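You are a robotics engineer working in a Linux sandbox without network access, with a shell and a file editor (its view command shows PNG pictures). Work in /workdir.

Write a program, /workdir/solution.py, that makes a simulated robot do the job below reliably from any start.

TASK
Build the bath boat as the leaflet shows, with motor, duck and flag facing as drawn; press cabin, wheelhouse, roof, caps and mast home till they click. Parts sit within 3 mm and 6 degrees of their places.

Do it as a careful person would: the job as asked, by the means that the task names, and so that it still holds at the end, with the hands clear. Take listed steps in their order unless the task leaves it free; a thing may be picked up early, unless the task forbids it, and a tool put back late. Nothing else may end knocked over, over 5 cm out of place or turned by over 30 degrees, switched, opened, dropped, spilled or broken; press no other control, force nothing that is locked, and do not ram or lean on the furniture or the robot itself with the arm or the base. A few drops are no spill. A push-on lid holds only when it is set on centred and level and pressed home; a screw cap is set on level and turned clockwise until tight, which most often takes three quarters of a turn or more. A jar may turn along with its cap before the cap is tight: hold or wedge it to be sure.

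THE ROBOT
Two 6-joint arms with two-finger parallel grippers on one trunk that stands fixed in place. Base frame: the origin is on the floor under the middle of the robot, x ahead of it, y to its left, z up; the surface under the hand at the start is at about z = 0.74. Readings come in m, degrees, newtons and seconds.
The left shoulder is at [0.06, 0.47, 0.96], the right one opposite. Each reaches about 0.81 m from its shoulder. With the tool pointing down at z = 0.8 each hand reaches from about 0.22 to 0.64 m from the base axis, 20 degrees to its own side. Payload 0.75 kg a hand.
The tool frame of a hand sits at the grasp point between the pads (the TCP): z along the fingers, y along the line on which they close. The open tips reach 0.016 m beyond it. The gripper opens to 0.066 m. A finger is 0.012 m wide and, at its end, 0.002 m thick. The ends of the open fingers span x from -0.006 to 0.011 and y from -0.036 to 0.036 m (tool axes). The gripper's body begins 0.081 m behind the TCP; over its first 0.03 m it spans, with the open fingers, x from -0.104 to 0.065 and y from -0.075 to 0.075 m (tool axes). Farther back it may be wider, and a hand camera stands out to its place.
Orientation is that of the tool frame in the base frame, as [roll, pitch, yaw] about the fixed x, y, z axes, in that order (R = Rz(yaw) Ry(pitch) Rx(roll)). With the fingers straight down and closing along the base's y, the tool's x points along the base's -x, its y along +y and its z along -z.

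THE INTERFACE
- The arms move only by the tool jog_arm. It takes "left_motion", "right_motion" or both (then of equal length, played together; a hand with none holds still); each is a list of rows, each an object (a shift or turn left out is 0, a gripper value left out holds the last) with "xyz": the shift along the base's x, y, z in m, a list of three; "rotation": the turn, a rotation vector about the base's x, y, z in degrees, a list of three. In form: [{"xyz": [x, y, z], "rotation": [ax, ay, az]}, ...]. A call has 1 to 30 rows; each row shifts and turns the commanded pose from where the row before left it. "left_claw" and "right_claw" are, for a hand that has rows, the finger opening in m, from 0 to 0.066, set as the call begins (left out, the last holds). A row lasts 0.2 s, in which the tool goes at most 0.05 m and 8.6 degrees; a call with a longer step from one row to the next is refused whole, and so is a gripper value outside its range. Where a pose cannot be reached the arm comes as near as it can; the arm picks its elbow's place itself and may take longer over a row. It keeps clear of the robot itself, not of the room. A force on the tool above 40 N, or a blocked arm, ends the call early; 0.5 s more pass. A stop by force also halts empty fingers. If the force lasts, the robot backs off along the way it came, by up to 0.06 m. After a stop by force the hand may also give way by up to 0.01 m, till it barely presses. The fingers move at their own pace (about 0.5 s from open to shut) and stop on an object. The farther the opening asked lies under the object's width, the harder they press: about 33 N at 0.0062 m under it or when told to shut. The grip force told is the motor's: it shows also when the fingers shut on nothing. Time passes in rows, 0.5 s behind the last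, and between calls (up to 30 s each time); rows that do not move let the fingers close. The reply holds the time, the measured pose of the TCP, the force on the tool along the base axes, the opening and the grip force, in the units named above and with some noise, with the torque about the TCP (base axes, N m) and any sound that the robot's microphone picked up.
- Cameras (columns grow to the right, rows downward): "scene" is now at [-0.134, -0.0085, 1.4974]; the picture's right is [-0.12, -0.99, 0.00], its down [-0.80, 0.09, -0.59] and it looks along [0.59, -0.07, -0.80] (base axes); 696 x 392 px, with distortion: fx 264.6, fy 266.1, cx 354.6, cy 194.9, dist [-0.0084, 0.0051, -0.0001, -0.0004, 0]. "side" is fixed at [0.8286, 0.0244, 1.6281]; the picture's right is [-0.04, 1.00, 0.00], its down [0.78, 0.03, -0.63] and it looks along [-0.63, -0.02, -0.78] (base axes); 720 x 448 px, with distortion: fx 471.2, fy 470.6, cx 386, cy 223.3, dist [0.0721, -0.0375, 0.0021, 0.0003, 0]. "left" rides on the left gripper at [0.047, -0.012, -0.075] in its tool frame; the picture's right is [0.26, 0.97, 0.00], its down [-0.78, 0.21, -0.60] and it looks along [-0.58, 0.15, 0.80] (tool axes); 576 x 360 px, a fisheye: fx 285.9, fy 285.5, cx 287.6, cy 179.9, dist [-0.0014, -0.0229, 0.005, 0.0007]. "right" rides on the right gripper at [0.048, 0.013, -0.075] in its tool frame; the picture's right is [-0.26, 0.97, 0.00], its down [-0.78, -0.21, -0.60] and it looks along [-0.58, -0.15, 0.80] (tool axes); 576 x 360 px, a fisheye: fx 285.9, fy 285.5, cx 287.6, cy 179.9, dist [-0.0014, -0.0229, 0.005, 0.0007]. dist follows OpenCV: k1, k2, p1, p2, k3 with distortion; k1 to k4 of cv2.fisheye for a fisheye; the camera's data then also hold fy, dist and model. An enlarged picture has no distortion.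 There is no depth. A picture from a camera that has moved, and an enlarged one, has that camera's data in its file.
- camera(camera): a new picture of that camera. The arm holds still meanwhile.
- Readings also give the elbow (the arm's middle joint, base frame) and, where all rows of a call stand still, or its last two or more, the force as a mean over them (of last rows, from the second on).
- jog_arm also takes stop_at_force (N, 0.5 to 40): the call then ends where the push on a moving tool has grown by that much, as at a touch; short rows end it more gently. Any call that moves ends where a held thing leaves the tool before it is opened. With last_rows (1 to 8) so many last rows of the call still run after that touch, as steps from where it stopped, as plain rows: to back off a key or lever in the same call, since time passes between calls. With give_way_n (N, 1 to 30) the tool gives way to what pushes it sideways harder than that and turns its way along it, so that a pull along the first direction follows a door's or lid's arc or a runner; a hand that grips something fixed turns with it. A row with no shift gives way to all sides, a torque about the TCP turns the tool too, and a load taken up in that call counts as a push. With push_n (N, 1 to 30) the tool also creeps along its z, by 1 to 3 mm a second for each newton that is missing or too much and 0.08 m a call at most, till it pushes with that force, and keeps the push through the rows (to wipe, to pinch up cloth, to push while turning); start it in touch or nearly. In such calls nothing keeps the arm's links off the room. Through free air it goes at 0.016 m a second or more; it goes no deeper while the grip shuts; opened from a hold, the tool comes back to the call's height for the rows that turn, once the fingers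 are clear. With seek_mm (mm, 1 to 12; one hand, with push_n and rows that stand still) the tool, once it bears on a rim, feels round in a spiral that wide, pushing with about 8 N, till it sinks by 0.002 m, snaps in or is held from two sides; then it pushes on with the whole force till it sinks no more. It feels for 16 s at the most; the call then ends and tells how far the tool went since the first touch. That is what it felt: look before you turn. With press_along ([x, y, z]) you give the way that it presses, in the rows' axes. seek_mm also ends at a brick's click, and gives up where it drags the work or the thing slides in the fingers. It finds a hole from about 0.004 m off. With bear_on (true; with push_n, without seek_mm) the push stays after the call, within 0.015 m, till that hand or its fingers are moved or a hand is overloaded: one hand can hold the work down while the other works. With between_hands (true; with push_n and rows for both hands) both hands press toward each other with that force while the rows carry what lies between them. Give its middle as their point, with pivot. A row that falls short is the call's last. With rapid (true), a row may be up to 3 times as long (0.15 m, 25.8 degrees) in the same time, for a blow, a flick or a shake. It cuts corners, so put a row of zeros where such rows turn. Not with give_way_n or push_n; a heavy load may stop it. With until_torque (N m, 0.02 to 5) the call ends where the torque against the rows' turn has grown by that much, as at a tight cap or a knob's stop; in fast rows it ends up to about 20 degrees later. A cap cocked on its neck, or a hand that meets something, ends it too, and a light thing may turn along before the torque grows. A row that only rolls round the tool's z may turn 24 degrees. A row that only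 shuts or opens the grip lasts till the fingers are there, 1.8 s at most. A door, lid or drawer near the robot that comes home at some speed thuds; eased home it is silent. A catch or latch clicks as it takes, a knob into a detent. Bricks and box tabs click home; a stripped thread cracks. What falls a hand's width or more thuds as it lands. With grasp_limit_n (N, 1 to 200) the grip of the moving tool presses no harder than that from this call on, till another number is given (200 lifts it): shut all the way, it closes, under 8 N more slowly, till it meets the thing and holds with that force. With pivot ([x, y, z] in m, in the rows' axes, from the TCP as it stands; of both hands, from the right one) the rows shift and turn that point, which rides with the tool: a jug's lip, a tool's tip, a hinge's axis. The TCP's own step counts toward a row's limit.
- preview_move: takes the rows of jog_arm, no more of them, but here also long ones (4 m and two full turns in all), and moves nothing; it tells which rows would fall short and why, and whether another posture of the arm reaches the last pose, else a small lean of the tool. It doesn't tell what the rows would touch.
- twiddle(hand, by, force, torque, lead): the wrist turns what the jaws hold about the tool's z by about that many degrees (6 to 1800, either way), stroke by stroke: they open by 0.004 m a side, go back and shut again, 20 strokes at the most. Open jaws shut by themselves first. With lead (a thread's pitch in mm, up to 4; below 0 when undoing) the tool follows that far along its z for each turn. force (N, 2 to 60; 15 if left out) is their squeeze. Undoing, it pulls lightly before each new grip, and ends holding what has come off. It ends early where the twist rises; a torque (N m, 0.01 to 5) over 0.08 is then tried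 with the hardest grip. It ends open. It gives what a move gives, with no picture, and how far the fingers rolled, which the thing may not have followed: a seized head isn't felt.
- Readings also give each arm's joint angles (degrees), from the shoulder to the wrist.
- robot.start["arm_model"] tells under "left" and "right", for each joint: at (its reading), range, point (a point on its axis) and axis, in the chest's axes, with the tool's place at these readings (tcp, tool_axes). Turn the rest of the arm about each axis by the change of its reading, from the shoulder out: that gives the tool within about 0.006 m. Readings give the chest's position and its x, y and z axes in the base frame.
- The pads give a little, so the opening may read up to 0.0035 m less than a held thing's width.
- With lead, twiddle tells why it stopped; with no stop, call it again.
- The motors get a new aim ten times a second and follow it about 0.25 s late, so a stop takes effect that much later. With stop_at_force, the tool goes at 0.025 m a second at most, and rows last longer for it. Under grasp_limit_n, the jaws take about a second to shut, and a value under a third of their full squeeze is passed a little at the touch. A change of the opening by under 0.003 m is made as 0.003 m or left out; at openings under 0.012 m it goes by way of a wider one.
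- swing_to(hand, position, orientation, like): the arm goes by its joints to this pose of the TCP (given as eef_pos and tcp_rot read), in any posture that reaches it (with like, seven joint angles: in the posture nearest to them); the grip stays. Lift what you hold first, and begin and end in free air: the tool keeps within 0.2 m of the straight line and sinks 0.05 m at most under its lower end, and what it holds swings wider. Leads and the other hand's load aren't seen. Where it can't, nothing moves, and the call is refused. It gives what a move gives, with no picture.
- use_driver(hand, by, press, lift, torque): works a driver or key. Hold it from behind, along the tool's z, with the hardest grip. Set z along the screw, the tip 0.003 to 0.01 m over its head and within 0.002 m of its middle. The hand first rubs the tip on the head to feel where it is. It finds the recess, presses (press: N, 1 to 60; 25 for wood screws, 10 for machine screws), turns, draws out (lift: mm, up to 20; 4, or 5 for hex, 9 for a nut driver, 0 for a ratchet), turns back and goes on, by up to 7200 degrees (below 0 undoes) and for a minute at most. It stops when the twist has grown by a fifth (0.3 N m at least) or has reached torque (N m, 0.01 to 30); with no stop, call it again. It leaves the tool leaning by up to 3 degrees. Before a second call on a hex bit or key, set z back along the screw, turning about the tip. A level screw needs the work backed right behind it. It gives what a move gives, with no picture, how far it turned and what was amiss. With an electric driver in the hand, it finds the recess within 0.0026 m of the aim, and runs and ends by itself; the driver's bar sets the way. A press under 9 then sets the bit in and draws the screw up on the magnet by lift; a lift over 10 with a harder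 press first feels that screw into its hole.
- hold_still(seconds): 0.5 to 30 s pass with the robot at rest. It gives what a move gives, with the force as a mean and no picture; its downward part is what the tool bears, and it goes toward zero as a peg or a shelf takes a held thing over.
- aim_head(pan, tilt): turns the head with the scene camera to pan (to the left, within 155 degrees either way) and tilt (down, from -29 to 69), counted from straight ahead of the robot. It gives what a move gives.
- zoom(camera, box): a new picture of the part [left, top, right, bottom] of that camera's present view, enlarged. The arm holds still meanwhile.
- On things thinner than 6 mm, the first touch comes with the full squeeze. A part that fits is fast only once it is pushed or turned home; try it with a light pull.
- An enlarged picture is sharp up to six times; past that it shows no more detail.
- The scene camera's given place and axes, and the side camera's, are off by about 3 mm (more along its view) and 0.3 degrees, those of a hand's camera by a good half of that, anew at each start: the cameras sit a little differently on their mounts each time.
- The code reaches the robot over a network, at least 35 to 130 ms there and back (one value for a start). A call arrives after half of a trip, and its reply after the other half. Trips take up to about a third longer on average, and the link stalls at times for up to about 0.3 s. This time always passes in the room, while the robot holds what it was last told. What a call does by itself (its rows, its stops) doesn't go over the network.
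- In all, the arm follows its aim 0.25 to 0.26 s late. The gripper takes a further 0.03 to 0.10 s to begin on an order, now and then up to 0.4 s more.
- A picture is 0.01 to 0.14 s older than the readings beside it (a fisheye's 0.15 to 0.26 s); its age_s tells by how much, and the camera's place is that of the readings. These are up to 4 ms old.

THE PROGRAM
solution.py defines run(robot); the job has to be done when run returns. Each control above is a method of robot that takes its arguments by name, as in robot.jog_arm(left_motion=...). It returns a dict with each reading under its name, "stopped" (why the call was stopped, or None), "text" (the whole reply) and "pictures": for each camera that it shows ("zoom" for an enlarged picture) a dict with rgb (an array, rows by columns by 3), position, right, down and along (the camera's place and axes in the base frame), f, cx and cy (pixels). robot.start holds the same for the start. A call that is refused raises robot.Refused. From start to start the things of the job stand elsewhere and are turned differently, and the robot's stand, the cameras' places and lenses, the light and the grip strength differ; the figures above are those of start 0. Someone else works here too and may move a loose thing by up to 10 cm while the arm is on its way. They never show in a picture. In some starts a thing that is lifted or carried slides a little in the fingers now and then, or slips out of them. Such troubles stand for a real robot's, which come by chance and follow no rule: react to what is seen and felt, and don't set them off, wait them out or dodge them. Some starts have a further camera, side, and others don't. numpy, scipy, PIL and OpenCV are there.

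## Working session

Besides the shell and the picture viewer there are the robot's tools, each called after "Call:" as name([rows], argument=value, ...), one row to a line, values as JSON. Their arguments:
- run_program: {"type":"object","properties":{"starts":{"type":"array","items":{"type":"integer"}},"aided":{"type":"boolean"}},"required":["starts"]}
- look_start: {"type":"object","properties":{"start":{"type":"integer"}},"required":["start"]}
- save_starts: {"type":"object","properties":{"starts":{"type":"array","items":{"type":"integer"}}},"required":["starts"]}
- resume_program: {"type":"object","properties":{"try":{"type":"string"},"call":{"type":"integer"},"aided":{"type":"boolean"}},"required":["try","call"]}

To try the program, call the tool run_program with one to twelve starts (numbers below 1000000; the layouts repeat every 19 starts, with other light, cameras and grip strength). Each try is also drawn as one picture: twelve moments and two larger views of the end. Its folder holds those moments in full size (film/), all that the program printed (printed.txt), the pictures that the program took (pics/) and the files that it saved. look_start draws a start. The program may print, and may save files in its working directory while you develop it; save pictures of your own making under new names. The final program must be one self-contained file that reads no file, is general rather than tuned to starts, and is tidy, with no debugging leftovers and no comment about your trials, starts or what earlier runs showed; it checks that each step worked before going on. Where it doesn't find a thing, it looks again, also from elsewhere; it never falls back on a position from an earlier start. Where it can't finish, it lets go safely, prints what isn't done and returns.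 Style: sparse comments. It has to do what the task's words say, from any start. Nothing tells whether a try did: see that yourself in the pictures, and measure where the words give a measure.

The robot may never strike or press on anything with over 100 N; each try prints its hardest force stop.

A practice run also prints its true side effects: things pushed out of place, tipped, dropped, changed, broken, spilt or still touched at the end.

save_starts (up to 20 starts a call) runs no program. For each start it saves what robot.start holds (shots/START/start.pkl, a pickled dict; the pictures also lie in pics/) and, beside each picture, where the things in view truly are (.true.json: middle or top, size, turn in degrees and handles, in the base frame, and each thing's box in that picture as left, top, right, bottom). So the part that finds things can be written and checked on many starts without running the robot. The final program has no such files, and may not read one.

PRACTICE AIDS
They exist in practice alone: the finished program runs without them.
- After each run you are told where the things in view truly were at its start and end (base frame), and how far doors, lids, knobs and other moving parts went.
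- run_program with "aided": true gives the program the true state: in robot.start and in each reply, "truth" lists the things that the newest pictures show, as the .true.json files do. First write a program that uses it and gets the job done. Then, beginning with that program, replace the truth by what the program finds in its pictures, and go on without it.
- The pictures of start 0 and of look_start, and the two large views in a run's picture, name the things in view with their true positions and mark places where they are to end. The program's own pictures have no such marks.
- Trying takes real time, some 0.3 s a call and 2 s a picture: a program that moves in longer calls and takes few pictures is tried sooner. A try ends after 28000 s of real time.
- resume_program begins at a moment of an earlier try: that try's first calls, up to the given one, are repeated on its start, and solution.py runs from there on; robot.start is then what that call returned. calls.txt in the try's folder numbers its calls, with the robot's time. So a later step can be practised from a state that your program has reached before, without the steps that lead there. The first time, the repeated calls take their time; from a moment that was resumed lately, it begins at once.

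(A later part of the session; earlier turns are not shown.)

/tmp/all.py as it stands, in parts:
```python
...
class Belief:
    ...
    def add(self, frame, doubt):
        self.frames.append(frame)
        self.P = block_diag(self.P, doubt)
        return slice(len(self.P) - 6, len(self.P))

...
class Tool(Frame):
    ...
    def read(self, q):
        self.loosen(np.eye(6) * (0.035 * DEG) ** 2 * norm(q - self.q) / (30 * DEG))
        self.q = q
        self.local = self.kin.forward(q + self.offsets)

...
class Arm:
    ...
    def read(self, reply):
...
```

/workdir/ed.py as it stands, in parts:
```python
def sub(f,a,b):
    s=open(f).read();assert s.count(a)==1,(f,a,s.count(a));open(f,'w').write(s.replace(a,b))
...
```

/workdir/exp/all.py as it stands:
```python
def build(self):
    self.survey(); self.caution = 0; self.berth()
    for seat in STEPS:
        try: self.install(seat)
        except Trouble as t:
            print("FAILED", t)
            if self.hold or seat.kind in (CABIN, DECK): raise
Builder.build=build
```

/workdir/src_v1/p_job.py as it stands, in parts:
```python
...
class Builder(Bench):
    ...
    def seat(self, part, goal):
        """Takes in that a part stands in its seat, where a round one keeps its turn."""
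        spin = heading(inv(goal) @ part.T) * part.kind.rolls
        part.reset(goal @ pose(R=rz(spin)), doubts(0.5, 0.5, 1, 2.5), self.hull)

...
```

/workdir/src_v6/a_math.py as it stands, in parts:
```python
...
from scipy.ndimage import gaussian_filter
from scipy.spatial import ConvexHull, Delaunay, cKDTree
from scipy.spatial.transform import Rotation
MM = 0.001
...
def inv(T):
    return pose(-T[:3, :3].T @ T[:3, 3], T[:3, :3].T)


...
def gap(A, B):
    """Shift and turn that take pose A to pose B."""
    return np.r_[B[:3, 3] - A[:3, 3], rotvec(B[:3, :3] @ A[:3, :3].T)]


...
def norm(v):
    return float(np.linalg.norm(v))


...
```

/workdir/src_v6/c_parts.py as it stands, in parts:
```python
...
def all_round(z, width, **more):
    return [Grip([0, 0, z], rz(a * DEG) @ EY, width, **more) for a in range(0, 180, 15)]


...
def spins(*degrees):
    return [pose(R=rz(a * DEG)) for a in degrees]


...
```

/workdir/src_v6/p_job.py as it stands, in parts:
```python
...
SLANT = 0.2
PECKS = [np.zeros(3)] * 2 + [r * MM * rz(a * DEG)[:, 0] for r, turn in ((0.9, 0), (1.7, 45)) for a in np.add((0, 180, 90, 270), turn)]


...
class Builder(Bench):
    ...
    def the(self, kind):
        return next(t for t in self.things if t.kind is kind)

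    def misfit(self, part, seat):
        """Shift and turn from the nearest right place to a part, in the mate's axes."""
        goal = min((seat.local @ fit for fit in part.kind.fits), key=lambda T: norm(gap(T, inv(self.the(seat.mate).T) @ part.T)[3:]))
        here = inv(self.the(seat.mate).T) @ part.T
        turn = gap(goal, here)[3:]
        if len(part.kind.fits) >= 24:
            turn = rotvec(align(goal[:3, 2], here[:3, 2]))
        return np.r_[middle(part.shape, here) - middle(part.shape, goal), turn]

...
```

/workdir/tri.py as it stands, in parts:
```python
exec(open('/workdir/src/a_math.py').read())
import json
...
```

```bash
cd /workdir; cat src/*.py > /tmp/all.py; python3 - <<'E'
import ast,collections,re
s=open('/tmp/all.py').read()
t=ast.parse(s)
names=collections.Counter(re.findall(r'[A-Za-z_][A-Za-z_0-9]*',s))
defs=set()
for n in ast.walk(t):
    if isinstance(n,(ast.FunctionDef,ast.ClassDef)): defs.add(n.name)
    elif isinstance(n,ast.Import): defs|={(a.asname or a.name).split('.')[0] for a in n.names}
    elif isinstance(n,ast.ImportFrom): defs|={a.asname or a.name for a in n.names}
    elif isinstance(n,ast.Name) and isinstance(n.ctx,ast.Store): defs.add(n.id)
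    elif isinstance(n,ast.Attribute) and isinstance(n.ctx,ast.Store): defs.add(n.attr)
    elif isinstance(n,ast.arg): defs.add(n.arg)
print([d for d in sorted(defs) if names[d]<2])
# unused args / locals per function
for f in ast.walk(t):
    if isinstance(f,ast.FunctionDef):
        loads={n.id for n in ast.walk(f) if isinstance(n,ast.Name) and isinstance(n.ctx,ast.Load)}
        stores={n.id for n in ast.walk(f) if isinstance(n,ast.Name) and isinstance(n.ctx,ast.Store)}|{a.arg for a in f.args.args}
        u=stores-loads-{'_','self'}
        if u: print(f.name,u)
E
grep -n "#" /tmp/all.py; grep -n "print\|open(" /tmp/all.py
```

```text
['areas', 'cKDTree']
105:# ---------------------------------------------------------------- shapes (drawn in mm)
215:# ---------------------------------------------------------------- colours
217:# Red, green, blue in plain light; log gloss; spread of brightness; share in deep shade.
274:# ---------------------------------------------------------------- the kit
414:# A finger's sections: z, then from and to along the tool's x, and outward from its pad.
546:# ---------------------------------------------------------------- seeing
863:# ---------------------------------------------------------------- finding things
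1015:# ---------------------------------------------------------------- the arms' geometry
1069:# ---------------------------------------------------------------- what is believed to be where
1207:# ---------------------------------------------------------------- planning
1481:# ---------------------------------------------------------------- moving an arm
1695:# ---------------------------------------------------------------- keeping track of the things
2101:# ---------------------------------------------------------------- building
1445:def footprints(poses):
1453:    feet = footprints(hull[None])[0]
1466:    outline = footprints(poses)
2603:        print(f"The boat is not finished: {trouble}. Not fitted: {', '.join(left)}.")
```

```bash
cd /workdir; grep -n "areas" src/*.py; cat src/b_shape.py src/c_colour.py src/c_parts.py
```

```text
src/b_shape.py:71:        self.areas = np.linalg.norm(normals, axis=1) / 2 * MM * MM

# ---------------------------------------------------------------- shapes (drawn in mm)

BLUE, GREEN, RED, WHITE, BROWN, YELLOW, ORANGE, BLACK, STEEL, NAVY, WOOD, GREY, HAND, ANY = range(14)


def rect(x0, x1, y0, y1):
    return np.array([[x0, y0], [x1, y0], [x1, y1], [x0, y1]], float)


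def square(half, x=0.0, y=0.0):
    return rect(x - half, x + half, y - half, y + half)


def circle(r, x=0.0, y=0.0, n=32):
    a = np.arange(n) * 2 * math.pi / n
    r = r * (1 + (math.pi / n) ** 2 / 3)
    return np.c_[x + r * np.cos(a), y + r * np.sin(a)]


def level(outline, z):
    return np.c_[outline, np.full(len(outline), float(z))]


class Shape:
    """A surface of flat quadrilaterals, with the creases and colours a camera sees of it."""

    def __init__(self):
        self.corners, self.colours, self.keys = [], [], []

    def face(self, points, colour, key=None):
        self.corners.append([points[min(i, len(points) - 1)] for i in range(4)])
        self.colours.append(colour)
        self.keys.append(key)

    def loft(self, rings, colour, T=None, smooth=False):
        rings = [apply(T, r) for r in rings] if T is not None else rings
        n, first = len(rings[0]), len(self.keys)
        for k, (a, b) in enumerate(zip(rings, rings[1:])):
            for i in range(n):
                j = (i + 1) % n
                tint = colour(k, i) if callable(colour) else colour
                flat = n < 12 or abs(np.cross(a[1] - a[0], a[2] - a[0]) @ (b[0] - a[0])) < 1e-9
                self.face([a[i], a[j], b[j], b[i]], tint,
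                          (first, tint) if smooth else None if flat else (first, k, tint))
        return self

    def cover(self, outline, z, colour, holes=(), up=True, T=None):
        points = np.vstack([outline, *holes])
        for corners in Delaunay(points).simplices:
            mid = tuple(points[corners].mean(0))
            if all(cv2.pointPolygonTest(h.astype(np.float32), mid, False) < 0 for h in holes):
                P = level(points[corners], z)[::1 if up else -1]
                self.face(P if T is None else apply(T, P), colour)
        return self

    def prism(self, sections, colour, T=None):
        self.loft([level(o, z) for o, z in sections], colour, T)
        self.cover(*sections[0], colour, up=False, T=T)
        return self.cover(*sections[-1], colour, T=T)

    def box(self, x0, x1, y0, y1, z0, z1, colour, T=None):
        return self.prism([(rect(x0, x1, y0, y1), z0), (rect(x0, x1, y0, y1), z1)], colour, T)

    def lathe(self, profile, colour, T=None, smooth=False, n=32):
        return self.loft([level(circle(r, n=n), z) for r, z in profile], colour, T, smooth)

    def done(self):
        raw = np.array(self.corners, float)
        normals = np.cross(raw[:, 2] - raw[:, 0], raw[:, 3] - raw[:, 1])
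        self.areas = np.linalg.norm(normals, axis=1) / 2 * MM * MM
        self.normals = unit(normals)
        self.colours = np.array(self.colours)
        planes = np.round(np.c_[self.normals * 50, (self.normals * raw[:, 0]).sum(1) * 5 + 0.013])
        names = {}
        self.patches = np.array([names.setdefault(key or (*plane, c), len(names))
                                 for key, plane, c in zip(self.keys, planes.tolist(), self.colours)])
        _, self.firsts, index = np.unique(np.round(raw.reshape(-1, 3), 3), axis=0,
                                          return_index=True, return_inverse=True)
        self.points = raw.reshape(-1, 3)[self.firsts] * MM
        self.quads = index.reshape(-1, 4)
        self.offsets = (self.normals * self.points[self.quads[:, 0]]).sum(1)
        sides = {}
        for f, quad in enumerate(self.quads.tolist()):
            for a, b in zip(quad, quad[1:] + quad[:1]):
                if a != b:
                    sides.setdefault((min(a, b), max(a, b)), []).append(f)
        self.edges = np.array([(*ends, faces[i], faces[min(i + 1, len(faces) - 1)])
                               for ends, faces in sides.items() for i in range(0, len(faces), 2)])
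        f, g = self.edges[:, 2:].T
        self.creased = (self.patches[f] != self.patches[g]) | (f == g)
        self.low, self.high = self.points.min(0), self.points.max(0)
        self.middle = (self.low + self.high) / 2
        self.radius = float(np.linalg.norm(self.points - self.middle, axis=1).max())
        self.convex = self.points[ConvexHull(self.points).vertices]
        return self


def merged(bodies):
    whole = Shape()
    for k, (shape, T) in enumerate(bodies):
        whole.corners += list(apply(T, shape.points)[shape.quads] / MM)
        whole.colours += shape.colours.tolist()
        whole.keys += [(k, patch) for patch in shape.patches.tolist()]
    return whole


def middle(shape, T):
    return apply(T, shape.middle)


# ---------------------------------------------------------------- colours

# Red, green, blue in plain light; log gloss; spread of brightness; share in deep shade.
PAINTS = {
    BLUE: (59, 101, 161, -3.6, 0.45, 0.4), GREEN: (68, 129, 61, -4.1, 0.45, 0.35),
    RED: (155, 37, 24, -4.2, 0.5, 0.5), WHITE: (202, 183, 160, -3.6, 0.5, 0.3),
    BROWN: (124, 77, 53, -4.8, 0.45, 0.2), YELLOW: (177, 127, 9, -4.3, 0.45, 0.5),
    ORANGE: (191, 96, 20, -4.0, 0.42, 0.5), BLACK: (46, 41, 37, -5.0, 0.8, 0.25),
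    STEEL: (125, 115, 105, -3.6, 0.9, 0.15), NAVY: (38, 57, 73, -4.8, 0.45, 0.3),
    WOOD: (168, 122, 78, -5.5, 0.45, 0.12), GREY: (126, 116, 106, -3.9, 0.42, 0.12),
    HAND: (34, 29, 24, -6.5, 0.65, 0.45)}
BINS = 48
PAINT_WEIGHT = 0.15


def exposure_gain(rgb):
    r, g, b = rgb[::7, ::7].reshape(-1, 3).T + 1.0
    wood = (r > 1.1 * g) & (r < 1.6 * g) & (g > 1.3 * b) & (g < 1.9 * b) & (g > 70)
    return float(np.clip(130 / np.percentile(g[wood], 70), 0.55, 1.4)) if wood.mean() > 0.1 else 1.0


def colour_bin(rgb):
    i = (np.sqrt(np.clip(rgb, 0, 255) / 255) * (BINS - 1) + 0.5).astype(np.int32)
    return (i[..., 0] * BINS + i[..., 1]) * BINS + i[..., 2]


@functools.lru_cache(None)
def colour_odds():
    """For each paint and pixel colour: log odds of that paint against the usual background."""
    chance = np.random.default_rng(1)
    n, u = chance.normal(size=(60000, 6)), chance.random((60000, 3))
    density = []
    for *rgb, gloss, wide, deep in PAINTS.values():
        shade = np.clip(1 - u[:, 0] / deep, 0, 1)
        warm = 0.6 * deep * u[:, 1] ** 3 + 0.4 * shade * u[:, 2] + 0.11 * n[:, 4]
        light = np.exp((wide * n[:, 0] - 3.5 * shade ** 2)[:, None] + 0.055 * n[:, 1:4] + np.outer(warm, [1, 0, -1.15]))
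        glare = np.outer(np.exp(np.minimum(gloss + 1.3 * n[:, 5], -0.3)), [1.2, 1, 0.85])
        seen = 255 * np.minimum(((np.array(rgb) / 255) ** 2.2 + glare) * light, 1) ** (1 / 2.2)
        counts = np.bincount(colour_bin(seen), minlength=BINS ** 3).reshape(BINS, BINS, BINS) / len(n)
        density.append((0.9 * gaussian_filter(counts, 0.7) + 0.1 * gaussian_filter(counts, 2.0)).ravel() + 1e-7)
    density = np.array(density)
    density[STEEL] = 0.72 * density[STEEL] + 0.24 * density[WOOD] + 0.04 * density[BLUE]
    usual = 0.3 * density[WOOD] + 0.3 * density[GREY] + 0.4 * density.mean(0) + 1e-6
    odds = np.clip(np.log(density / usual), -4, 2.5)
    return np.vstack([odds, np.zeros(BINS ** 3)]).astype(np.float32)


def colour_agreement(view, line, colours):
    """How well the paints expected on the two sides suit an edge at each place of these lines."""
    bins = colour_bin(view.sample(view.smooth, line))
    odds = colour_odds()
    before, after = bins[:, :-6], bins[:, 6:]
    a, b = colours.T[:, :, None]
    right = odds[a, before] + odds[b, after]
    spill = np.where(a == b, 0, np.maximum(odds[a, after] - odds[b, after], 0)
                     + np.maximum(odds[b, before] - odds[a, before], 0))
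    return 0.12 + 0.88 / (1 + np.exp(-1.2 * (np.minimum(right, 1.0) + 2.0 - 1.3 * spill)))


# ---------------------------------------------------------------- the kit

def hull_shape():
    half = [(-80, -42), (55.4, -42), (85.5, -35), (110.5, -19)]
    outline = np.array(half + [(125.4, 0)] + [(x, -y) for x, y in half[::-1]])
    pockets = [rect(-47.1, -13.1, -13, 13), circle(12, 18.2)]
    s = Shape().loft([level(outline, 0), level(outline, 30)], BLUE)
    s.cover(outline, 30, BLUE, pockets).cover(outline, 0, BLUE, up=False)
    for pocket in pockets:
        s.loft([level(pocket, 30), level(pocket, 14)], BLUE).cover(pocket, 14, BLUE)
    for x, y in itertools.product((-56.9, 40.9), (-21.7, 21.7)):
        s.prism([(square(2.95, x, y), 30), (square(2.95, x, y), 34.2), (square(1.5, x, y), 37.3)], BLUE)
    s.lathe([(7.8, 30), (7.8, 46.3), (4.4, 46.3), (4.4, 30), (0, 30)], BLUE, pose([90.4, 0, 0]))
    for y in ((-32.1, -26.2), (26.2, 32.1)):
        s.box(-125.7, -80, *y, 12.8, 31.1, BLUE)
        for foot, tip in (((-125.7, -116.2), (-125.7, -119)), ((-108.9, -99.5), (-106.1, -99.5))):
            s.prism([(rect(*foot, *y), 31.1), (rect(*foot, *y), 40.1), (rect(*tip, *y), 45.3)], BLUE)
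    rail = outline + 0.55 * unit(outline - np.c_[np.minimum(outline[:, 0], 70), np.zeros(9)])
    rail[[0, -1], 0] += 1.5
    for a, b in zip(rail, rail[1:]):
        s.lathe([(1.2, 0), (1.2, norm(b - a))], WHITE, pose([*a, 22.3], align(EZ, np.r_[b - a, 0])), n=12)
    return s


def motor_shape():
    body = rect(-16, 16, -12, 12)
    gear = circle(1, n=24) * np.where(np.arange(24) % 2, 7.1, 5.8)[:, None] - [7, 0]
    s = Shape().prism([(rect(-14.5, 14.5, -10.5, 10.5), 0), (body, 3), (body, 30)], GREEN)
    return s.loft([level(gear, 30), level(gear, 32.3), level(0 * gear - [7, 0], 32.3)], WHITE)


def ballast_shape():
    return Shape().lathe([(0, 0), (9.5, 0), (11, 1.5), (11, 28.8), (9.5, 30.3), (0, 30.3)], STEEL)


def wheel_shape():
    s = Shape().lathe([(5.5, -19), (5.5, 19)], RED, n=16)
    for T in (None, pose(R=rx(math.pi))):
        s.lathe([(0, 19.1), (27, 19.1), (27, 22), (0, 22)], RED, T, n=40)
        s.lathe([(3, 22), (3, 34.5), (2.4, 35), (0, 35)], STEEL, T, n=16)
    for k in range(8):
        s.box(4, 26, -1, 1, -19.1, 19.1, RED, pose(R=rz(k * 45 * DEG)))
    return s


def cabin_shape():
    outer, inner = rect(-55, 55, -28, 28), rect(-52.3, 52.3, -25.3, 25.3)
    s = Shape().loft([level(inner, 23), level(inner, 0), level(outer, 0), level(outer, 26)], WHITE)
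    s.cover(outer, 26, WHITE).cover(inner, 23, WHITE, up=False)
    for x in (-40, -10):
        s.lathe([(3.9, 26), (3.9, 78), (2.8, 79.2), (0, 79.2)], WHITE, pose([x, 0, 0]), n=20)
    for x, side in itertools.product(range(-40, 41, 20), (1, -1)):
        s.lathe([(5, 0), (0, 0)], NAVY, pose([x, side * 28.2, 13], rx(-side * 90 * DEG)), n=16)
    return s


def deck_shape():
    corners = np.repeat([[52, 23], [-52, 23], [-52, -23], [52, -23]], 5, 0)
    a = (np.arange(20) // 5 + np.arange(20) % 5 / 4) * 90 * DEG
    outline = corners + 6 * np.c_[np.cos(a), np.sin(a)]
    holes = [circle(4.5, x, n=20) for x in (-40, -10)]
    s = Shape().loft([level(outline, 0), level(outline, 8)], BROWN, smooth=True)
    s.cover(outline, 8, BROWN, holes).cover(outline, 0, BROWN, holes, up=False)
    for hole in holes:
        s.loft([level(hole, 8), level(hole, 0)], BROWN)
    s.prism([(square(13.8, 34), 8), (square(13.8, 34), 11.9), (square(12.4, 34), 13.9)], BROWN)
    return s.lathe([(3, 13.9), (3, 20.8), (1.7, 22), (0, 22)], BROWN, pose([34, 0, 0]), n=16)


def duck_shape():
    s = Shape().lathe([(0, 9), (3.4, 9), (3.4, 1), (4.4, 0), (8.4, 0), (8.4, 1)], YELLOW, n=24)
    s.lathe([(8.4, 1), (8.4, 8.5), (8, 12), (5.6, 14.6), (4, 15)], YELLOW, smooth=True, n=24)
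    s.lathe([(4, 14.5), (6.8, 16.5), (7.3, 19), (6.8, 21.6), (4.2, 24.8)], YELLOW, smooth=True, n=24)
    s.lathe([(0, 24.8), (5.4, 24.8), (5.4, 27.1), (0, 27.1)], WHITE, n=24)
    for y in (-3.6, 3.6):
        s.lathe([(0, -1), (0.8, -0.5), (0.8, 0.5), (0, 1)], BLACK, pose([5.85, y, 21.2]), smooth=True, n=8)
    return s.box(5, 10.8, -2.8, 2.8, 17.2, 19.3, ORANGE)


def wheelhouse_shape():
    s = Shape()
    for low, high in ((0, 16), (36.2, 42)):
        s.loft([level(square(a), z) for a, z in ((14.25, low), (17, low), (17, high), (14.25, high), (14.25, low))], WHITE)
    for k in range(4):
        s.box(13.1, 17, 13.1, 17, 16, 36.2, WHITE, pose(R=rz(k * 90 * DEG)))
    return s


def roof_shape():
    s = Shape().prism([(square(20), 6.4), (square(20), 13.8), (square(18.8), 15)], RED)
    return s.prism([(square(12.5), 0), (square(14), 2), (square(14), 6.4)], RED)


def funnel_shape():
    profile = [(5.2, 0), (11, 0), (11, 12.85), (11, 23.15), (11, 36), (5.2, 36), (4.4, 35), (4.4, 1), (5.2, 0)]
    return Shape().lathe(profile, lambda k, _: RED if k == 2 else BLACK)


def cap_shape():
    profile = [(0, 9.5), (4.2, 9.5), (4.2, 1), (5.2, 0), (12, 0), (12, 12.4), (11.6, 12.9), (7.9, 12.9), (0, 12.9)]
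    return Shape().lathe(profile, lambda k, _: BLACK if k == 7 else ORANGE)


def ring_shape():
    profile = [(13.67 + 5.07 * math.cos(a), 5.05 + 5.07 * math.sin(a)) for a in np.arange(17) * 22.5 * DEG]
    return Shape().lathe(profile, lambda _, i: WHITE if i % 9 < 3 else ORANGE, smooth=True, n=36)


def mast_shape():
    flag = np.array([[-3.6, 70.4], [-3.6, 90], [-28.1, 80]])
    s = Shape().lathe([(0, 0), (2.6, 0), (3.9, 1.2), (3.9, 38), (8.5, 38), (8.5, 52), (3.9, 52),
                       (3.9, 91.4), (3.3, 92), (0, 92)], WHITE, n=20)
    return s.prism([(flag, -0.85), (flag, 0.85)], GREEN, pose(R=rx(90 * DEG)))


def board_shape(rails):
    s = Shape().box(-135, 135, -125, 125, 0, 8, GREY)
    if rails:
        return s.box(50, 100, 88, 92, 8, 14, GREY).box(50, 100, 48, 52, 8, 14, GREY)
    return s.lathe([(8.5, 8), (8.5, 24), (4.5, 24), (4.5, 8)], GREY, pose([93, -86, 0]), n=16)


def tray_shape():
    s = Shape().box(-130, 130, -84, 84, 0, 8, WHITE)
    for y in (-63, -21, 21, 63):
        s.box(-103, -72, y - 7, y + 7, 8, 20, ANY)
    return s


def leaflet_shape():
    return Shape().prism([(rect(0, 3, -210, 210), z) for z in range(0, 298, 27)], WHITE, pose([0, 0, 1.5], ry(30 * DEG)))


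def stand_shape():
    s = Shape().box(-240, 178, -605, 605, 600, 835, HAND)
    for y in (-470, 470):
        s.lathe([(110, 835), (110, 882), (88, 882), (88, 910), (65, 910), (65, 970), (0, 970)], HAND, pose([60, y, 0]), n=16)
    return s


# A finger's sections: z, then from and to along the tool's x, and outward from its pad.
FINGER = np.array([(-81, -12, 30, 6, 27), (-70, -17, 30.5, 6, 30), (-61, -22, 32, 6, 32), (-56, -24, 33.5, 6, 32),
                   (-51, -23, 30, 6, 31), (-46, -22, 23.5, 6, 28), (-41, -21.2, 20.2, 5.5, 27),
                   (-25, -15.6, 17.0, 3.96, 19.86), (16, -1.2, 8.85, 0, 1.55)])


def finger_shape(side):
    s = Shape().prism([(rect(a, b, *sorted((side * c, side * d))), z) for z, a, b, c, d in FINGER], HAND)
    s.box(-22, 5, *sorted((side * 6, side * 28)), -81, -56, HAND).done()
    s.edges = s.edges[s.points[s.edges[:, :2], 2].min(1) > -0.026]
    s.creased = np.zeros(len(s.edges), bool)
    return s


def slab(profile, y0, y1):
    """A block of the hand, from its outline in the tool's x and z."""
    outline = np.array(profile, float)
    outline = outline[ConvexHull(outline).vertices]
    return Shape().prism([(outline, -y1), (outline, -y0)], HAND, pose(R=rx(90 * DEG))).done()


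FINGERS = {side: finger_shape(side) for side in (1, -1)}
HOUSING = [slab([(-27, -81), (40, -81), (46, -108), (-32, -108)], -77, 77),
           slab([(-36, -108), (24, -108), (30, -210), (-30, -210)], -30, 30),
           slab([(-102, -97), (-112, -121), (-72, -143), (-33, -136), (-33, -120)], -24, 24)]
LENS = {side: slab([(57, -68), (67, -84), (48, -100), (38, -84)], -13 * side - 14, -13 * side + 14) for side in (1, -1)}
BACKDROP = Shape().box(0, 1200, -1000, 1000, 690, 700, WOOD).done()
UNSEEN = Shape().box(178, 800, -800, 800, 700, 860, ANY).done()
STAND = stand_shape().done()


def tipped(lean, side=0):
    """The direction, in a part's own axes, that points down when it lies so."""
    return rz(side * DEG) @ np.array([math.sin(lean * DEG), 0, -math.cos(lean * DEG)])


def about(point, R):
    return pose(np.multiply(point, MM), R) @ pose(np.multiply(point, -MM))


class Grip:
    """Where the fingertips pinch a part, along which line, and how wide it is there."""

    def __init__(self, point, axis, width, builds=True, cost=0.0):
        self.point, self.axis, self.width = np.multiply(point, MM), np.array(axis, float), width * MM
        self.builds, self.cost = builds, cost


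def all_round(z, width, **more):
    return [Grip([0, 0, z], rz(a * DEG) @ EY, width, **more) for a in range(0, 180, 15)]


def both_ways(z, along_x, along_y, **more):
    return [Grip([0, 0, z], EX, along_x, **more), Grip([0, 0, z], EY, along_y, **more)]


class Kind:
    """rests: how it can lie, best way first. folds: turns about z in which it looks the same, and in which it fits.

    twins: turns after which it looks nearly the same."""

    def __init__(self, name, shape, paint, grips=(), rests=((0, 0),), folds=(1, 1), flips=False, twins=()):
        self.name, self.shape, self.paint, self.grips = name, shape.done(), paint, grips
        self.rests = [tipped(*rest) for rest in rests]
        self.folds, self.twins, self.rolls = folds[0], twins, len(grips) >= 12
        self.fits = [pose(R=rz(2 * math.pi * k / folds[1])) for k in range(folds[1])]
        if flips:
            self.fits += [S @ about(self.shape.middle / MM, rx(math.pi)) for S in self.fits]


def spins(*degrees):
    return [pose(R=rz(a * DEG)) for a in degrees]


SIDES = [(90, a) for a in range(0, 360, 90)]
HULL = Kind("hull", hull_shape(), BLUE,
            [Grip([-2.4, 0, 24], EX, 21.4)] + [Grip([18.2, y, 24], EY, 32, cost=0.5) for y in (-26, 26)])
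TOWED_HULL = Kind("hull", hull_shape(), BLUE,
                  [Grip([90.4, 0, 41], rz(a * DEG) @ EY, 15.6) for a in range(0, 180, 15)]
                  + [Grip([x, y, 26], EY, 5.9, cost=0.5) for x in (-90, -104, -120) for y in (-29.15, 29.15)])
MOTOR = Kind("motor", motor_shape(), GREEN, both_ways(21.5, 32, 24) + both_ways(16, 32, 24, builds=False),
             [(0, 0), *SIDES, (180, 0)],
             twins=[about([0, 0, 15], ry(a * 90 * DEG) @ rz(b * math.pi)) for a in range(4) for b in (0, 1)][1:])
BALLAST = Kind("ballast", ballast_shape(), STEEL,
               all_round(21.5, 22) + all_round(8.5, 22) + all_round(15, 22, builds=False),
               [(0, 0), (90, 0)], (24, 24), True)
WHEEL = Kind("paddle wheel", wheel_shape(), RED,
             [Grip(rz(a * DEG) @ [19.5, 0, 0], EZ, 44) for a in range(0, 360, 15)]
             + all_round(29, 6, builds=False) + all_round(-29, 6, builds=False),
             [(90, 0), (90, 22), (26, 0), (26, 22)], (8, 24), True, spins(15, 30))
CABIN = Kind("cabin", cabin_shape(), WHITE,
             [Grip([0, 0, 14], EY, 56)] + [Grip([-25, 0, z], EX, 37.8, builds=False) for z in (40, 52)],
             [(0, 0), (90, 90), (90, 270)], twins=spins(180))
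DECK = Kind("deck", deck_shape(), BROWN, [Grip([x, 0, 5], EY, 58, cost=abs(x) / 20) for x in (0, -20, 20)]
            + [Grip([34, 0, 19.3], rz(a * DEG) @ EX, 6, builds=False) for a in (0, -25, 25)],
            twins=spins(180))
DUCK = Kind("duck", duck_shape(), YELLOW, all_round(6, 16.6) + all_round(9, 16.6, builds=False),
            [(0, 0)] + [(97, a) for a in range(60, 301, 60)])
DUCK_TURNS = spins(*range(0, 360, 5))
WHEELHOUSE = Kind("wheelhouse", wheelhouse_shape(), WHITE, both_ways(10, 34, 34), [(0, 0), (90, 0), (180, 0)], (4, 4),
                  twins=[about([0, 0, 21], rx(math.pi))])
ROOF = Kind("roof", roof_shape(), RED, both_ways(10.5, 40, 40), [(0, 0), (90, 0), (180, 0)], (4, 4))
FUNNEL = Kind("funnel", funnel_shape(), BLACK, all_round(22, 22) + all_round(14, 22), [(0, 0), (90, 0)], (24, 24), True)
CAP = Kind("cap", cap_shape(), ORANGE, all_round(6, 24) + all_round(9, 24, cost=0.3),
           [(0, 0), (90, 0), (180, 0)], (24, 24), twins=[about([0, 0, 6.45], rx(math.pi))])
RING = Kind("life ring", ring_shape(), ORANGE, all_round(5, 36.4) + all_round(6.3, 36.4, cost=1.0), [(0, 0)], (4, 24), True, spins(30, 60))
MAST = Kind("mast", mast_shape(), WHITE,
            all_round(45, 17) + [grip for z in (27, 61) for grip in all_round(z, 7.8, builds=False, cost=1.0)],
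            [(90, a) for a in (80, 110, 250, 280)], twins=spins(*range(40, 360, 40)))
BOARDS = [Kind("board", board_shape(rails), GREY) for rails in (True, False)]
TRAY = Kind("cable tray", tray_shape(), WHITE)
LEAFLET = Kind("leaflet", leaflet_shape(), WHITE)


class Seat:
    """Where a part belongs on its mate, and whether it clicks.

    Heights above that: entry, where it first touches; caught, where it is surely in; clear, where it has room."""

    def __init__(self, kind, mate, place, entry, clicks=False, R=None, clear=0, bite=2.8):
        self.kind, self.mate, self.local, self.clicks = kind, mate, pose(np.multiply(place, MM), R), clicks
        self.entry, self.caught, self.clear = entry * MM, (entry - bite) * MM, max(entry, clear) * MM


STEPS = [Seat(MOTOR, HULL, (-30.1, 0, 14), 16), Seat(BALLAST, HULL, (18.2, 0, 14), 16),
         Seat(WHEEL, HULL, (-112.5, 0, 34.1), 14, R=rx(90 * DEG)), Seat(CABIN, HULL, (-8, 0, 30), 7.5, True, clear=16, bite=4.3),
         Seat(DECK, CABIN, (0, 0, 26), 53), Seat(DUCK, DECK, (34, 0, 14), 8),
         Seat(WHEELHOUSE, DECK, (34, 0, 8), 6, True, clear=24), Seat(ROOF, WHEELHOUSE, (0, 0, 35.6), 6.4, True),
         Seat(FUNNEL, CABIN, (-40, 0, 34), 45), Seat(FUNNEL, CABIN, (-10, 0, 34), 45),
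         Seat(CAP, CABIN, (-40, 0, 70), 9.2, True), Seat(CAP, CABIN, (-10, 0, 70), 9.2, True),
         Seat(RING, HULL, (90.4, 0, 30), 16), Seat(MAST, HULL, (90.4, 0, 30), 16, True)]
```

```bash
cd /workdir; python3 - <<'E'
from ed import sub
sub('src/a_math.py', "from scipy.spatial import ConvexHull, Delaunay, cKDTree", "from scipy.spatial import ConvexHull, Delaunay")
sub('src/b_shape.py', "        self.areas = np.linalg.norm(normals, axis=1) / 2 * MM * MM\n", "")
sub('src/c_parts.py', 'all_round(6.3, 36.4, cost=1.0), [(0, 0)], (4, 24), True, spins(30, 60))', 'all_round(6.3, 36.4, cost=1.0),\n            [(0, 0)], (4, 24), True, spins(30, 60))')
sub('src/p_job.py', "for r, turn in ((0.9, 0), (1.7, 45)) for a in np.add((0, 180, 90, 270), turn)]", "for r, turn in ((0.9, 0), (1.7, 45))\n                             for a in np.add((0, 180, 90, 270), turn)]")
sub('src/p_job.py', """        goal = min((seat.local @ fit for fit in part.kind.fits), key=lambda T: norm(gap(T, inv(self.the(seat.mate).T) @ part.T)[3:]))
        here = inv(self.the(seat.mate).T) @ part.T
""", """        here = inv(self.the(seat.mate).T) @ part.T
        goal = min((seat.local @ fit for fit in part.kind.fits), key=lambda T: norm(gap(T, here)[3:]))
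""")
E
grep -n "re\.\|copy\." src/*.py | grep -v "here\.\|more\.\|centre\.\|picture\." | head; cat src/*.py > solution.py; python3 -c "import solution; print('ok')"; cat mk.sh; cat exp/all.py; cat hooks.py
```

```text
src/e_fit.py:50:    y, x = np.unravel_index(score.argmax(), score.shape)
src/e_fit.py:52:    return float(score.max()), [(s, M @ T) for s, T in bodies]
src/f_find.py:124:    """Fits of a kind among the allowed places, best first. wrong: spots where it was taken to be before."""
src/m_plan.py:93:        more = copy.copy(self)
src/n_arm.py:46:        for sound in re.findall(r"\b(snap|click|pop)\b", reply["text"]):
src/o_eyes.py:126:            self.furniture.append((kind.shape, pose([*T[:2, 3], TABLE], rz(heading(T)))))
src/p_job.py:363:        move = copy.copy(self.hold)
ok
#!/bin/bash
# dev build: pieces, an optional override, hooks
cd /workdir; cat src/*.py $1 hooks.py > solution.py; python -c "import ast;ast.parse(open('solution.py').read())"
def build(self):
    self.survey(); self.caution = 0; self.berth()
    for seat in STEPS:
        try: self.install(seat)
        except Trouble as t:
            print("FAILED", t)
            if self.hold or seat.kind in (CABIN, DECK): raise
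Builder.build=build


# ---- dev hooks
import pickle, time, traceback, os
from PIL import Image
np.set_printoptions(precision=2, suppress=True, linewidth=220)
LOG = open("log.txt", "w")
STATE = dict(n=0, calls=0, fits=[], reply=None)
def log(*a): print(f"[{STATE['calls']}]", *a, file=LOG, flush=True)
class Proxy:
    def __init__(s, robot): s._r = robot; s.start = robot.start; s.Refused = robot.Refused
    def __getattr__(s, name):
        f = getattr(s._r, name)
        def call(**k):
            STATE['calls'] += 1
            r = f(**k); STATE['reply'] = r
            if name == 'jog_arm':
                known = ('time_s', 'left_', 'right_', 'chest', 'head pan', 'left joints', 'right joints')
                extra = [l for l in r['text'].split('\n') if not l.startswith(known)]
                if extra or r['stopped']: log('   TEXT', r['stopped'], extra)
            return r
        return call
def wrap_method(cls, name, after=None, before=None):
    old = getattr(cls, name)
    def new(self, *a, **k):
        if before: before(self, *a, **k)
        r = old(self, *a, **k)
        if after: after(self, r, *a, **k)
        return r
    setattr(cls, name, new)
def mmdeg(d): return np.round(d[:3] / MM, 1).tolist(), np.round(d[3:] / DEG, 1).tolist()
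def after_follow(s, r, path, pace=0.04, touching=False):
    e = gap(s.kin.forward(path[-1]), s.kin.forward(s.tool.q))
    log(f"  {s.name[0]} go p{np.round(s.tool.T[:3, 3], 4).tolist()} off", *mmdeg(e), 'F', np.round(s.force).astype(int).tolist(), f'w{s.width * 1000:.1f}',
        'T' * touching, 'q', np.round(s.tool.q / DEG).astype(int).tolist() if pace > .02 else ''.join('-0+'[int(round(t)) + 1] for t in s.taken))
wrap_method(Arm, 'follow', after_follow)
SENDS = []
def before_send(s, orders, **k): STATE['pre'] = (s.order, s.tool.q, s.sag, time.process_time())
def after_send(s, r, orders, **k): SENDS.append(dict(arm=s.name, call=STATE['calls'], pre=STATE['pre'], orders=np.array(orders), q=s.tool.q, force=s.force, t=STATE['reply']['time_s'], held=s.held and s.held.name, opts=k, want=STATE.pop('want', None)))
wrap_method(Arm, 'send', after_send, before_send)
wrap_method(Arm, 'follow', None, lambda s, path, pace=0.04, touching=False: STATE.update(want=(path[-1], touching, pace)))
wrap_method(Arm, 'grip', lambda s, r, w: log(f"  {s.name[0]} grip {w * 1000:.1f} -> {s.width * 1000:.1f} F", np.round(s.force).astype(int).tolist(), STATE['reply'][s.name + '_finger_force']))
def after_track(s, fit, view, camera, group, hiding, beat=0):
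    if fit is None: return
    name = getattr(group[0], 'name', 'fingers')
    STATE['fits'].append((name, fit, view.project(fit.outline.P)[0] if False else fit.outline.locate(fit.drawing.view)[1] * view.f / fit.drawing.view.f, group))
    log(f"    fit {name:12} {'ok ' if fit.taken else 'BAD'} e{fit.edges:.2f} p{fit.paint:.1f} n{fit.length} m{fit.change @ fit.prior @ fit.change:.0f}", *mmdeg(fit.change))
wrap_method(Bench, 'track', after_track)
def before_look(s, arm, *focus):
    STATE['fits'] = []; STATE['n'] += 1; log(f"  LOOK {STATE['n']} {arm.name[0]}", [t.name for t in focus])
    STATE['t0'] = time.process_time()
TRUE = {'hull': 'toy boat hull', 'motor': 'clockwork motor', 'ballast': 'ballast weight', 'paddle wheel': 'paddle wheel', 'cabin': 'boat cabin', 'deck': 'upper deck', 'duck': 'duck captain', 'wheelhouse': 'wheelhouse', 'roof': 'wheelhouse roof', 'funnel': 'boat funnel', 'cap': 'funnel cap', 'life ring': 'toy life ring', 'mast': 'flag mast'}
def after_look(s, seen, arm, *focus):
    view = s.view; view.T = arm.camera.T
    im = np.ascontiguousarray(view.rgb).copy()
    im = cv2.resize(im, None, fx=1.5, fy=1.5, interpolation=cv2.INTER_CUBIC)
    taken = {id(g[0]): f.taken for _, f, _, g in STATE['fits']}
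    items = [t for t in s.things if t.known and t is not s.arms[arm is s.arms[0]].held] + arm.fingers
    for t in items:
        if visible_share(view, [t.body], []) == 0: continue
        o = Drawing(view, [t.body] + in_line(view, t.body, [u.body for u in items if u is not t]), 1, 200).outline(120)
        col = {True: (0, 255, 0), False: (255, 0, 0), None: (0, 255, 255)}[taken.get(id(t))]
        for p in (view.project(o.P)[0] + .5) * 1.5 - .5:
            cv2.circle(im, (int(p[0] * 16), int(p[1] * 16)), 10, col, -1, cv2.LINE_AA, 4)
    cv2.putText(im, f"{STATE['n']} {arm.name} call {STATE['calls']}", (3, 16), 0, 0.6, (255, 255, 0), 2)
    Image.fromarray(im).save(f"look{STATE['n']:03d}.jpg", quality=88)
    pickle.dump(dict(T=view.T, f=view.f, centre=view.centre, arm=arm.name, width=arm.width, tool=arm.tool.T, q=arm.tool.q, call=STATE['calls'],
                     jpg=cv2.imencode('.png', view.rgb)[1], truth=STATE['reply'].get('truth'), held=arm.held and s.things.index(arm.held),
                     things=[(t.name, t.T, t.known, t.built) for t in s.things]), open(f"look{STATE['n']:03d}.pkl", 'wb'))
    tr = STATE['reply'].get('truth') or []
    for t in set(focus) & set(seen):
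        c = [u for u in tr if u['name'] == TRUE[t.name]]
        H = t.relative_to(arm.tool); sd = np.sqrt(np.diag(H @ s.belief.P @ H.T))
        u = min(c, key=lambda u: norm(u['centre'] - t.middle)) if c else None
        log(f"    = {t.name} at", np.round(t.middle, 4).tolist(), f"yaw {heading(t.T) / DEG:.1f} tilt {angle(t.T[:3, 2], EZ) / DEG:.1f} sd", *mmdeg(sd),
            *(['true', u['centre'], u['yaw'], u['tilt']] if u else []))
    if s.caution: log('    offsets', arm.tool.offsets / DEG, 'cam', *mmdeg(gap(arm.mount, arm.camera.local)), f"cpu {time.process_time() - STATE['t0']:.1f}")
wrap_method(Bench, 'look', after_look, before_look)
wrap_method(Bench, 'search', lambda s, r, view, t, *a: log('  search', t.name, t.known, np.round(t.middle, 3).tolist(), f"tilt {angle(t.T[:3, 2], EZ) / DEG:.0f}"))
wrap_method(Bench, 'weigh', lambda s, r, view, t, *a: log('  weigh', t.name, t.known, np.round(t.middle, 3).tolist(), f"tilt {angle(t.T[:3, 2], EZ) / DEG:.0f}"), lambda s, view, t, *a: log('  before', t.name, t.known, np.round(t.middle, 3).tolist()))
wrap_method(Bench, 'find_again', lambda s, r, view, arm, t, first: log('    find_again', t.name, bool(r and r.taken)))
wrap_method(Bench, 'lose', None, lambda s, t: log('LOSE', t.name))
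wrap_method(Bench, 'turn_to', None, lambda s, v, a, t, T: log('    turn_to', t.name, *mmdeg(gap(t.T, T))))
def after_overview(s, view, *a): Image.fromarray(view.rgb).save(f"over{STATE['calls']:04d}.jpg", quality=85)
wrap_method(Bench, 'overview', after_overview)
_trouble = Trouble.__init__
def trouble_init(s, *a): log('TROUBLE', *a); _trouble(s, *a)
Trouble.__init__ = trouble_init
def after_plan(s, m, part, seat):
    if not m: return log('NOPLAN', part.name)
    log(f"PLAN {part.name} {m.arm.name} final {m.final} cost {m.cost:.1f} lean {angle((part.T @ m.grasp)[:3, 2], -EZ) / DEG:.0f}->{angle((m.goal @ m.grasp)[:3, 2], -EZ) / DEG:.0f} w{m.width * 1000:.0f} goal", np.round(m.goal[:3, 3], 3).tolist(), 'hold' * bool(s.hold), f't {STATE["reply"]["time_s"] if "time_s" in STATE["reply"] else 0}')
if 'Builder' in globals():
    wrap_method(Builder, 'next_move', after_plan)
    wrap_method(Builder, 'pick', None, lambda s, p, m: log('PICK', p.name))
    wrap_method(Builder, 'insert', lambda s, r, p, *a: log('PUT done, snapped', p.snapped), lambda s, p, m, seat: log('PUT', p.name))
    wrap_method(Builder, 'set_down', None, lambda s, p, m: log('SETDOWN', p.name))
    wrap_method(Builder, 'tow', lambda s, r, rel: log('TOW done', r), lambda s, rel: log('TOW', np.round(s.hull.middle, 3).tolist()))
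    wrap_method(Builder, 'berth', lambda s, r: log('BERTH done', np.round(s.hull.middle, 3).tolist()), lambda s: log('BERTH'))
    wrap_method(Builder, 'let_go', None, lambda s: log('LETGO'))
    wrap_method(Builder, 'dragged', None, lambda s, pl: log('  DRAG', np.round(pl.offset / MM, 1).tolist()))
    wrap_method(Builder, 'sits', lambda s, r, p, seat: log('SITS', p.name, r, *mmdeg(s.misfit(p, seat))))
    wrap_method(Builder, 'install', lambda s, r, seat: STATE.setdefault('done', []).append(seat.kind.name))
    wrap_method(Placing, '__init__', lambda s, r, *a: STATE.update(placing=s))
    wrap_method(Builder, 'release', None, lambda s, pl: (log(f'  RELEASE at {pl.height * 1000:.1f}'), STATE.update(placing=None)))
    def hh(s): return f"h {STATE['placing'].height * 1000:.1f}" if STATE.get('placing') and s.held else ''
    def lateral(s): return mmdeg(np.r_[STATE['placing'].offset, s.miss(*STATE['placing'].aim(0), s.tool.q)[0][3:]])
    def after_steer(s, r, goal, point=np.zeros(3), *a, **k):
        if r: log('      miss', *mmdeg(s.miss(goal, point, s.tool.q)[0]), hh(s))
    wrap_method(Arm, 'steer', after_steer)
    wrap_method(Arm, 'press', lambda s, r, f: log(f'  press {f}', np.round(s.force, 1).tolist(), hh(s), lateral(s), f'w{s.width * 1000:.1f}', 'CLICK' * s.clicked))
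    wrap_method(Arm, 'shake', lambda s, r, p, f: log(f'  shake {f}', np.round(s.force).tolist(), hh(s), lateral(s), 'CLICK' * s.clicked))
    wrap_method(Builder, 'engage', lambda s, r, pl: log('  ENGAGED aside', pl.aside / MM), lambda s, pl: log(f'  ENGAGE entry {pl.entry * 1000:.1f}'))
    # checkpoints
    import io
    def singletons():
        d = {}
        for n, v in globals().items():
            if isinstance(v, (Kind, Shape, type)) : d[n] = v
            if isinstance(v, Kind): d[n + '.shape'] = v.shape
        for i, v in enumerate(BOARDS): d[f'B{i}'] = v; d[f'B{i}.shape'] = v.shape
        return d
    def save_state(s, name):
        ids = {id(v): n for n, v in singletons().items()}; ids[id(s.robot)] = 'robot'
        class P(pickle.Pickler):
            def persistent_id(self, o): return ids.get(id(o))
        view, s.view = getattr(s, 'view', None), None
        with open(name, 'wb') as f: P(f).dump((s, STATE['calls'], STATE['n'], STATE.get('step')))
        s.view = view
    def load_state(name, robot):
        d = singletons(); d['robot'] = robot
        class U(pickle.Unpickler):
            def persistent_load(self, n): return d[n]
        s, STATE['calls'], STATE['n'], STATE['step'] = U(open(name, 'rb')).load()
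        return s
    def before_install(s, seat):
        STATE['step'] = STEPS.index(seat); log(f"STEP {STATE['step']} {seat.kind.name} call {STATE['calls']}")
        try: save_state(s, f"ck{STATE['step']:02d}.pkl")
        except Exception as e: log('no checkpoint', repr(e))
    wrap_method(Builder, 'install', None, before_install)
    def after_held(s, r, arm, part, mate=None):
        if arm.held and STATE.get('placing'): log('    in hand', *mmdeg(gap(inv(s.hold.grasp), arm.held.local)), 'offset', np.round(STATE['placing'].offset / MM, 1).tolist(), f"tilt {STATE['placing'].tilt / DEG:.1f}")
    wrap_method(Builder, 'inspect', after_held)
for extra in globals().get('MORE_HOOKS', []): extra()
_run = run
def run(robot):
    t0 = time.time()
    try: _run(Proxy(robot))
    except Exception: log(traceback.format_exc()); print(traceback.format_exc()[-700:])
    pickle.dump(SENDS, open('sends.pkl', 'wb'))
    print(f"done {len(STATE.get('done', []))} calls {STATE['calls']} looks {STATE['n']} real {time.time() - t0:.0f}s cpu {time.process_time():.0f}s")
```

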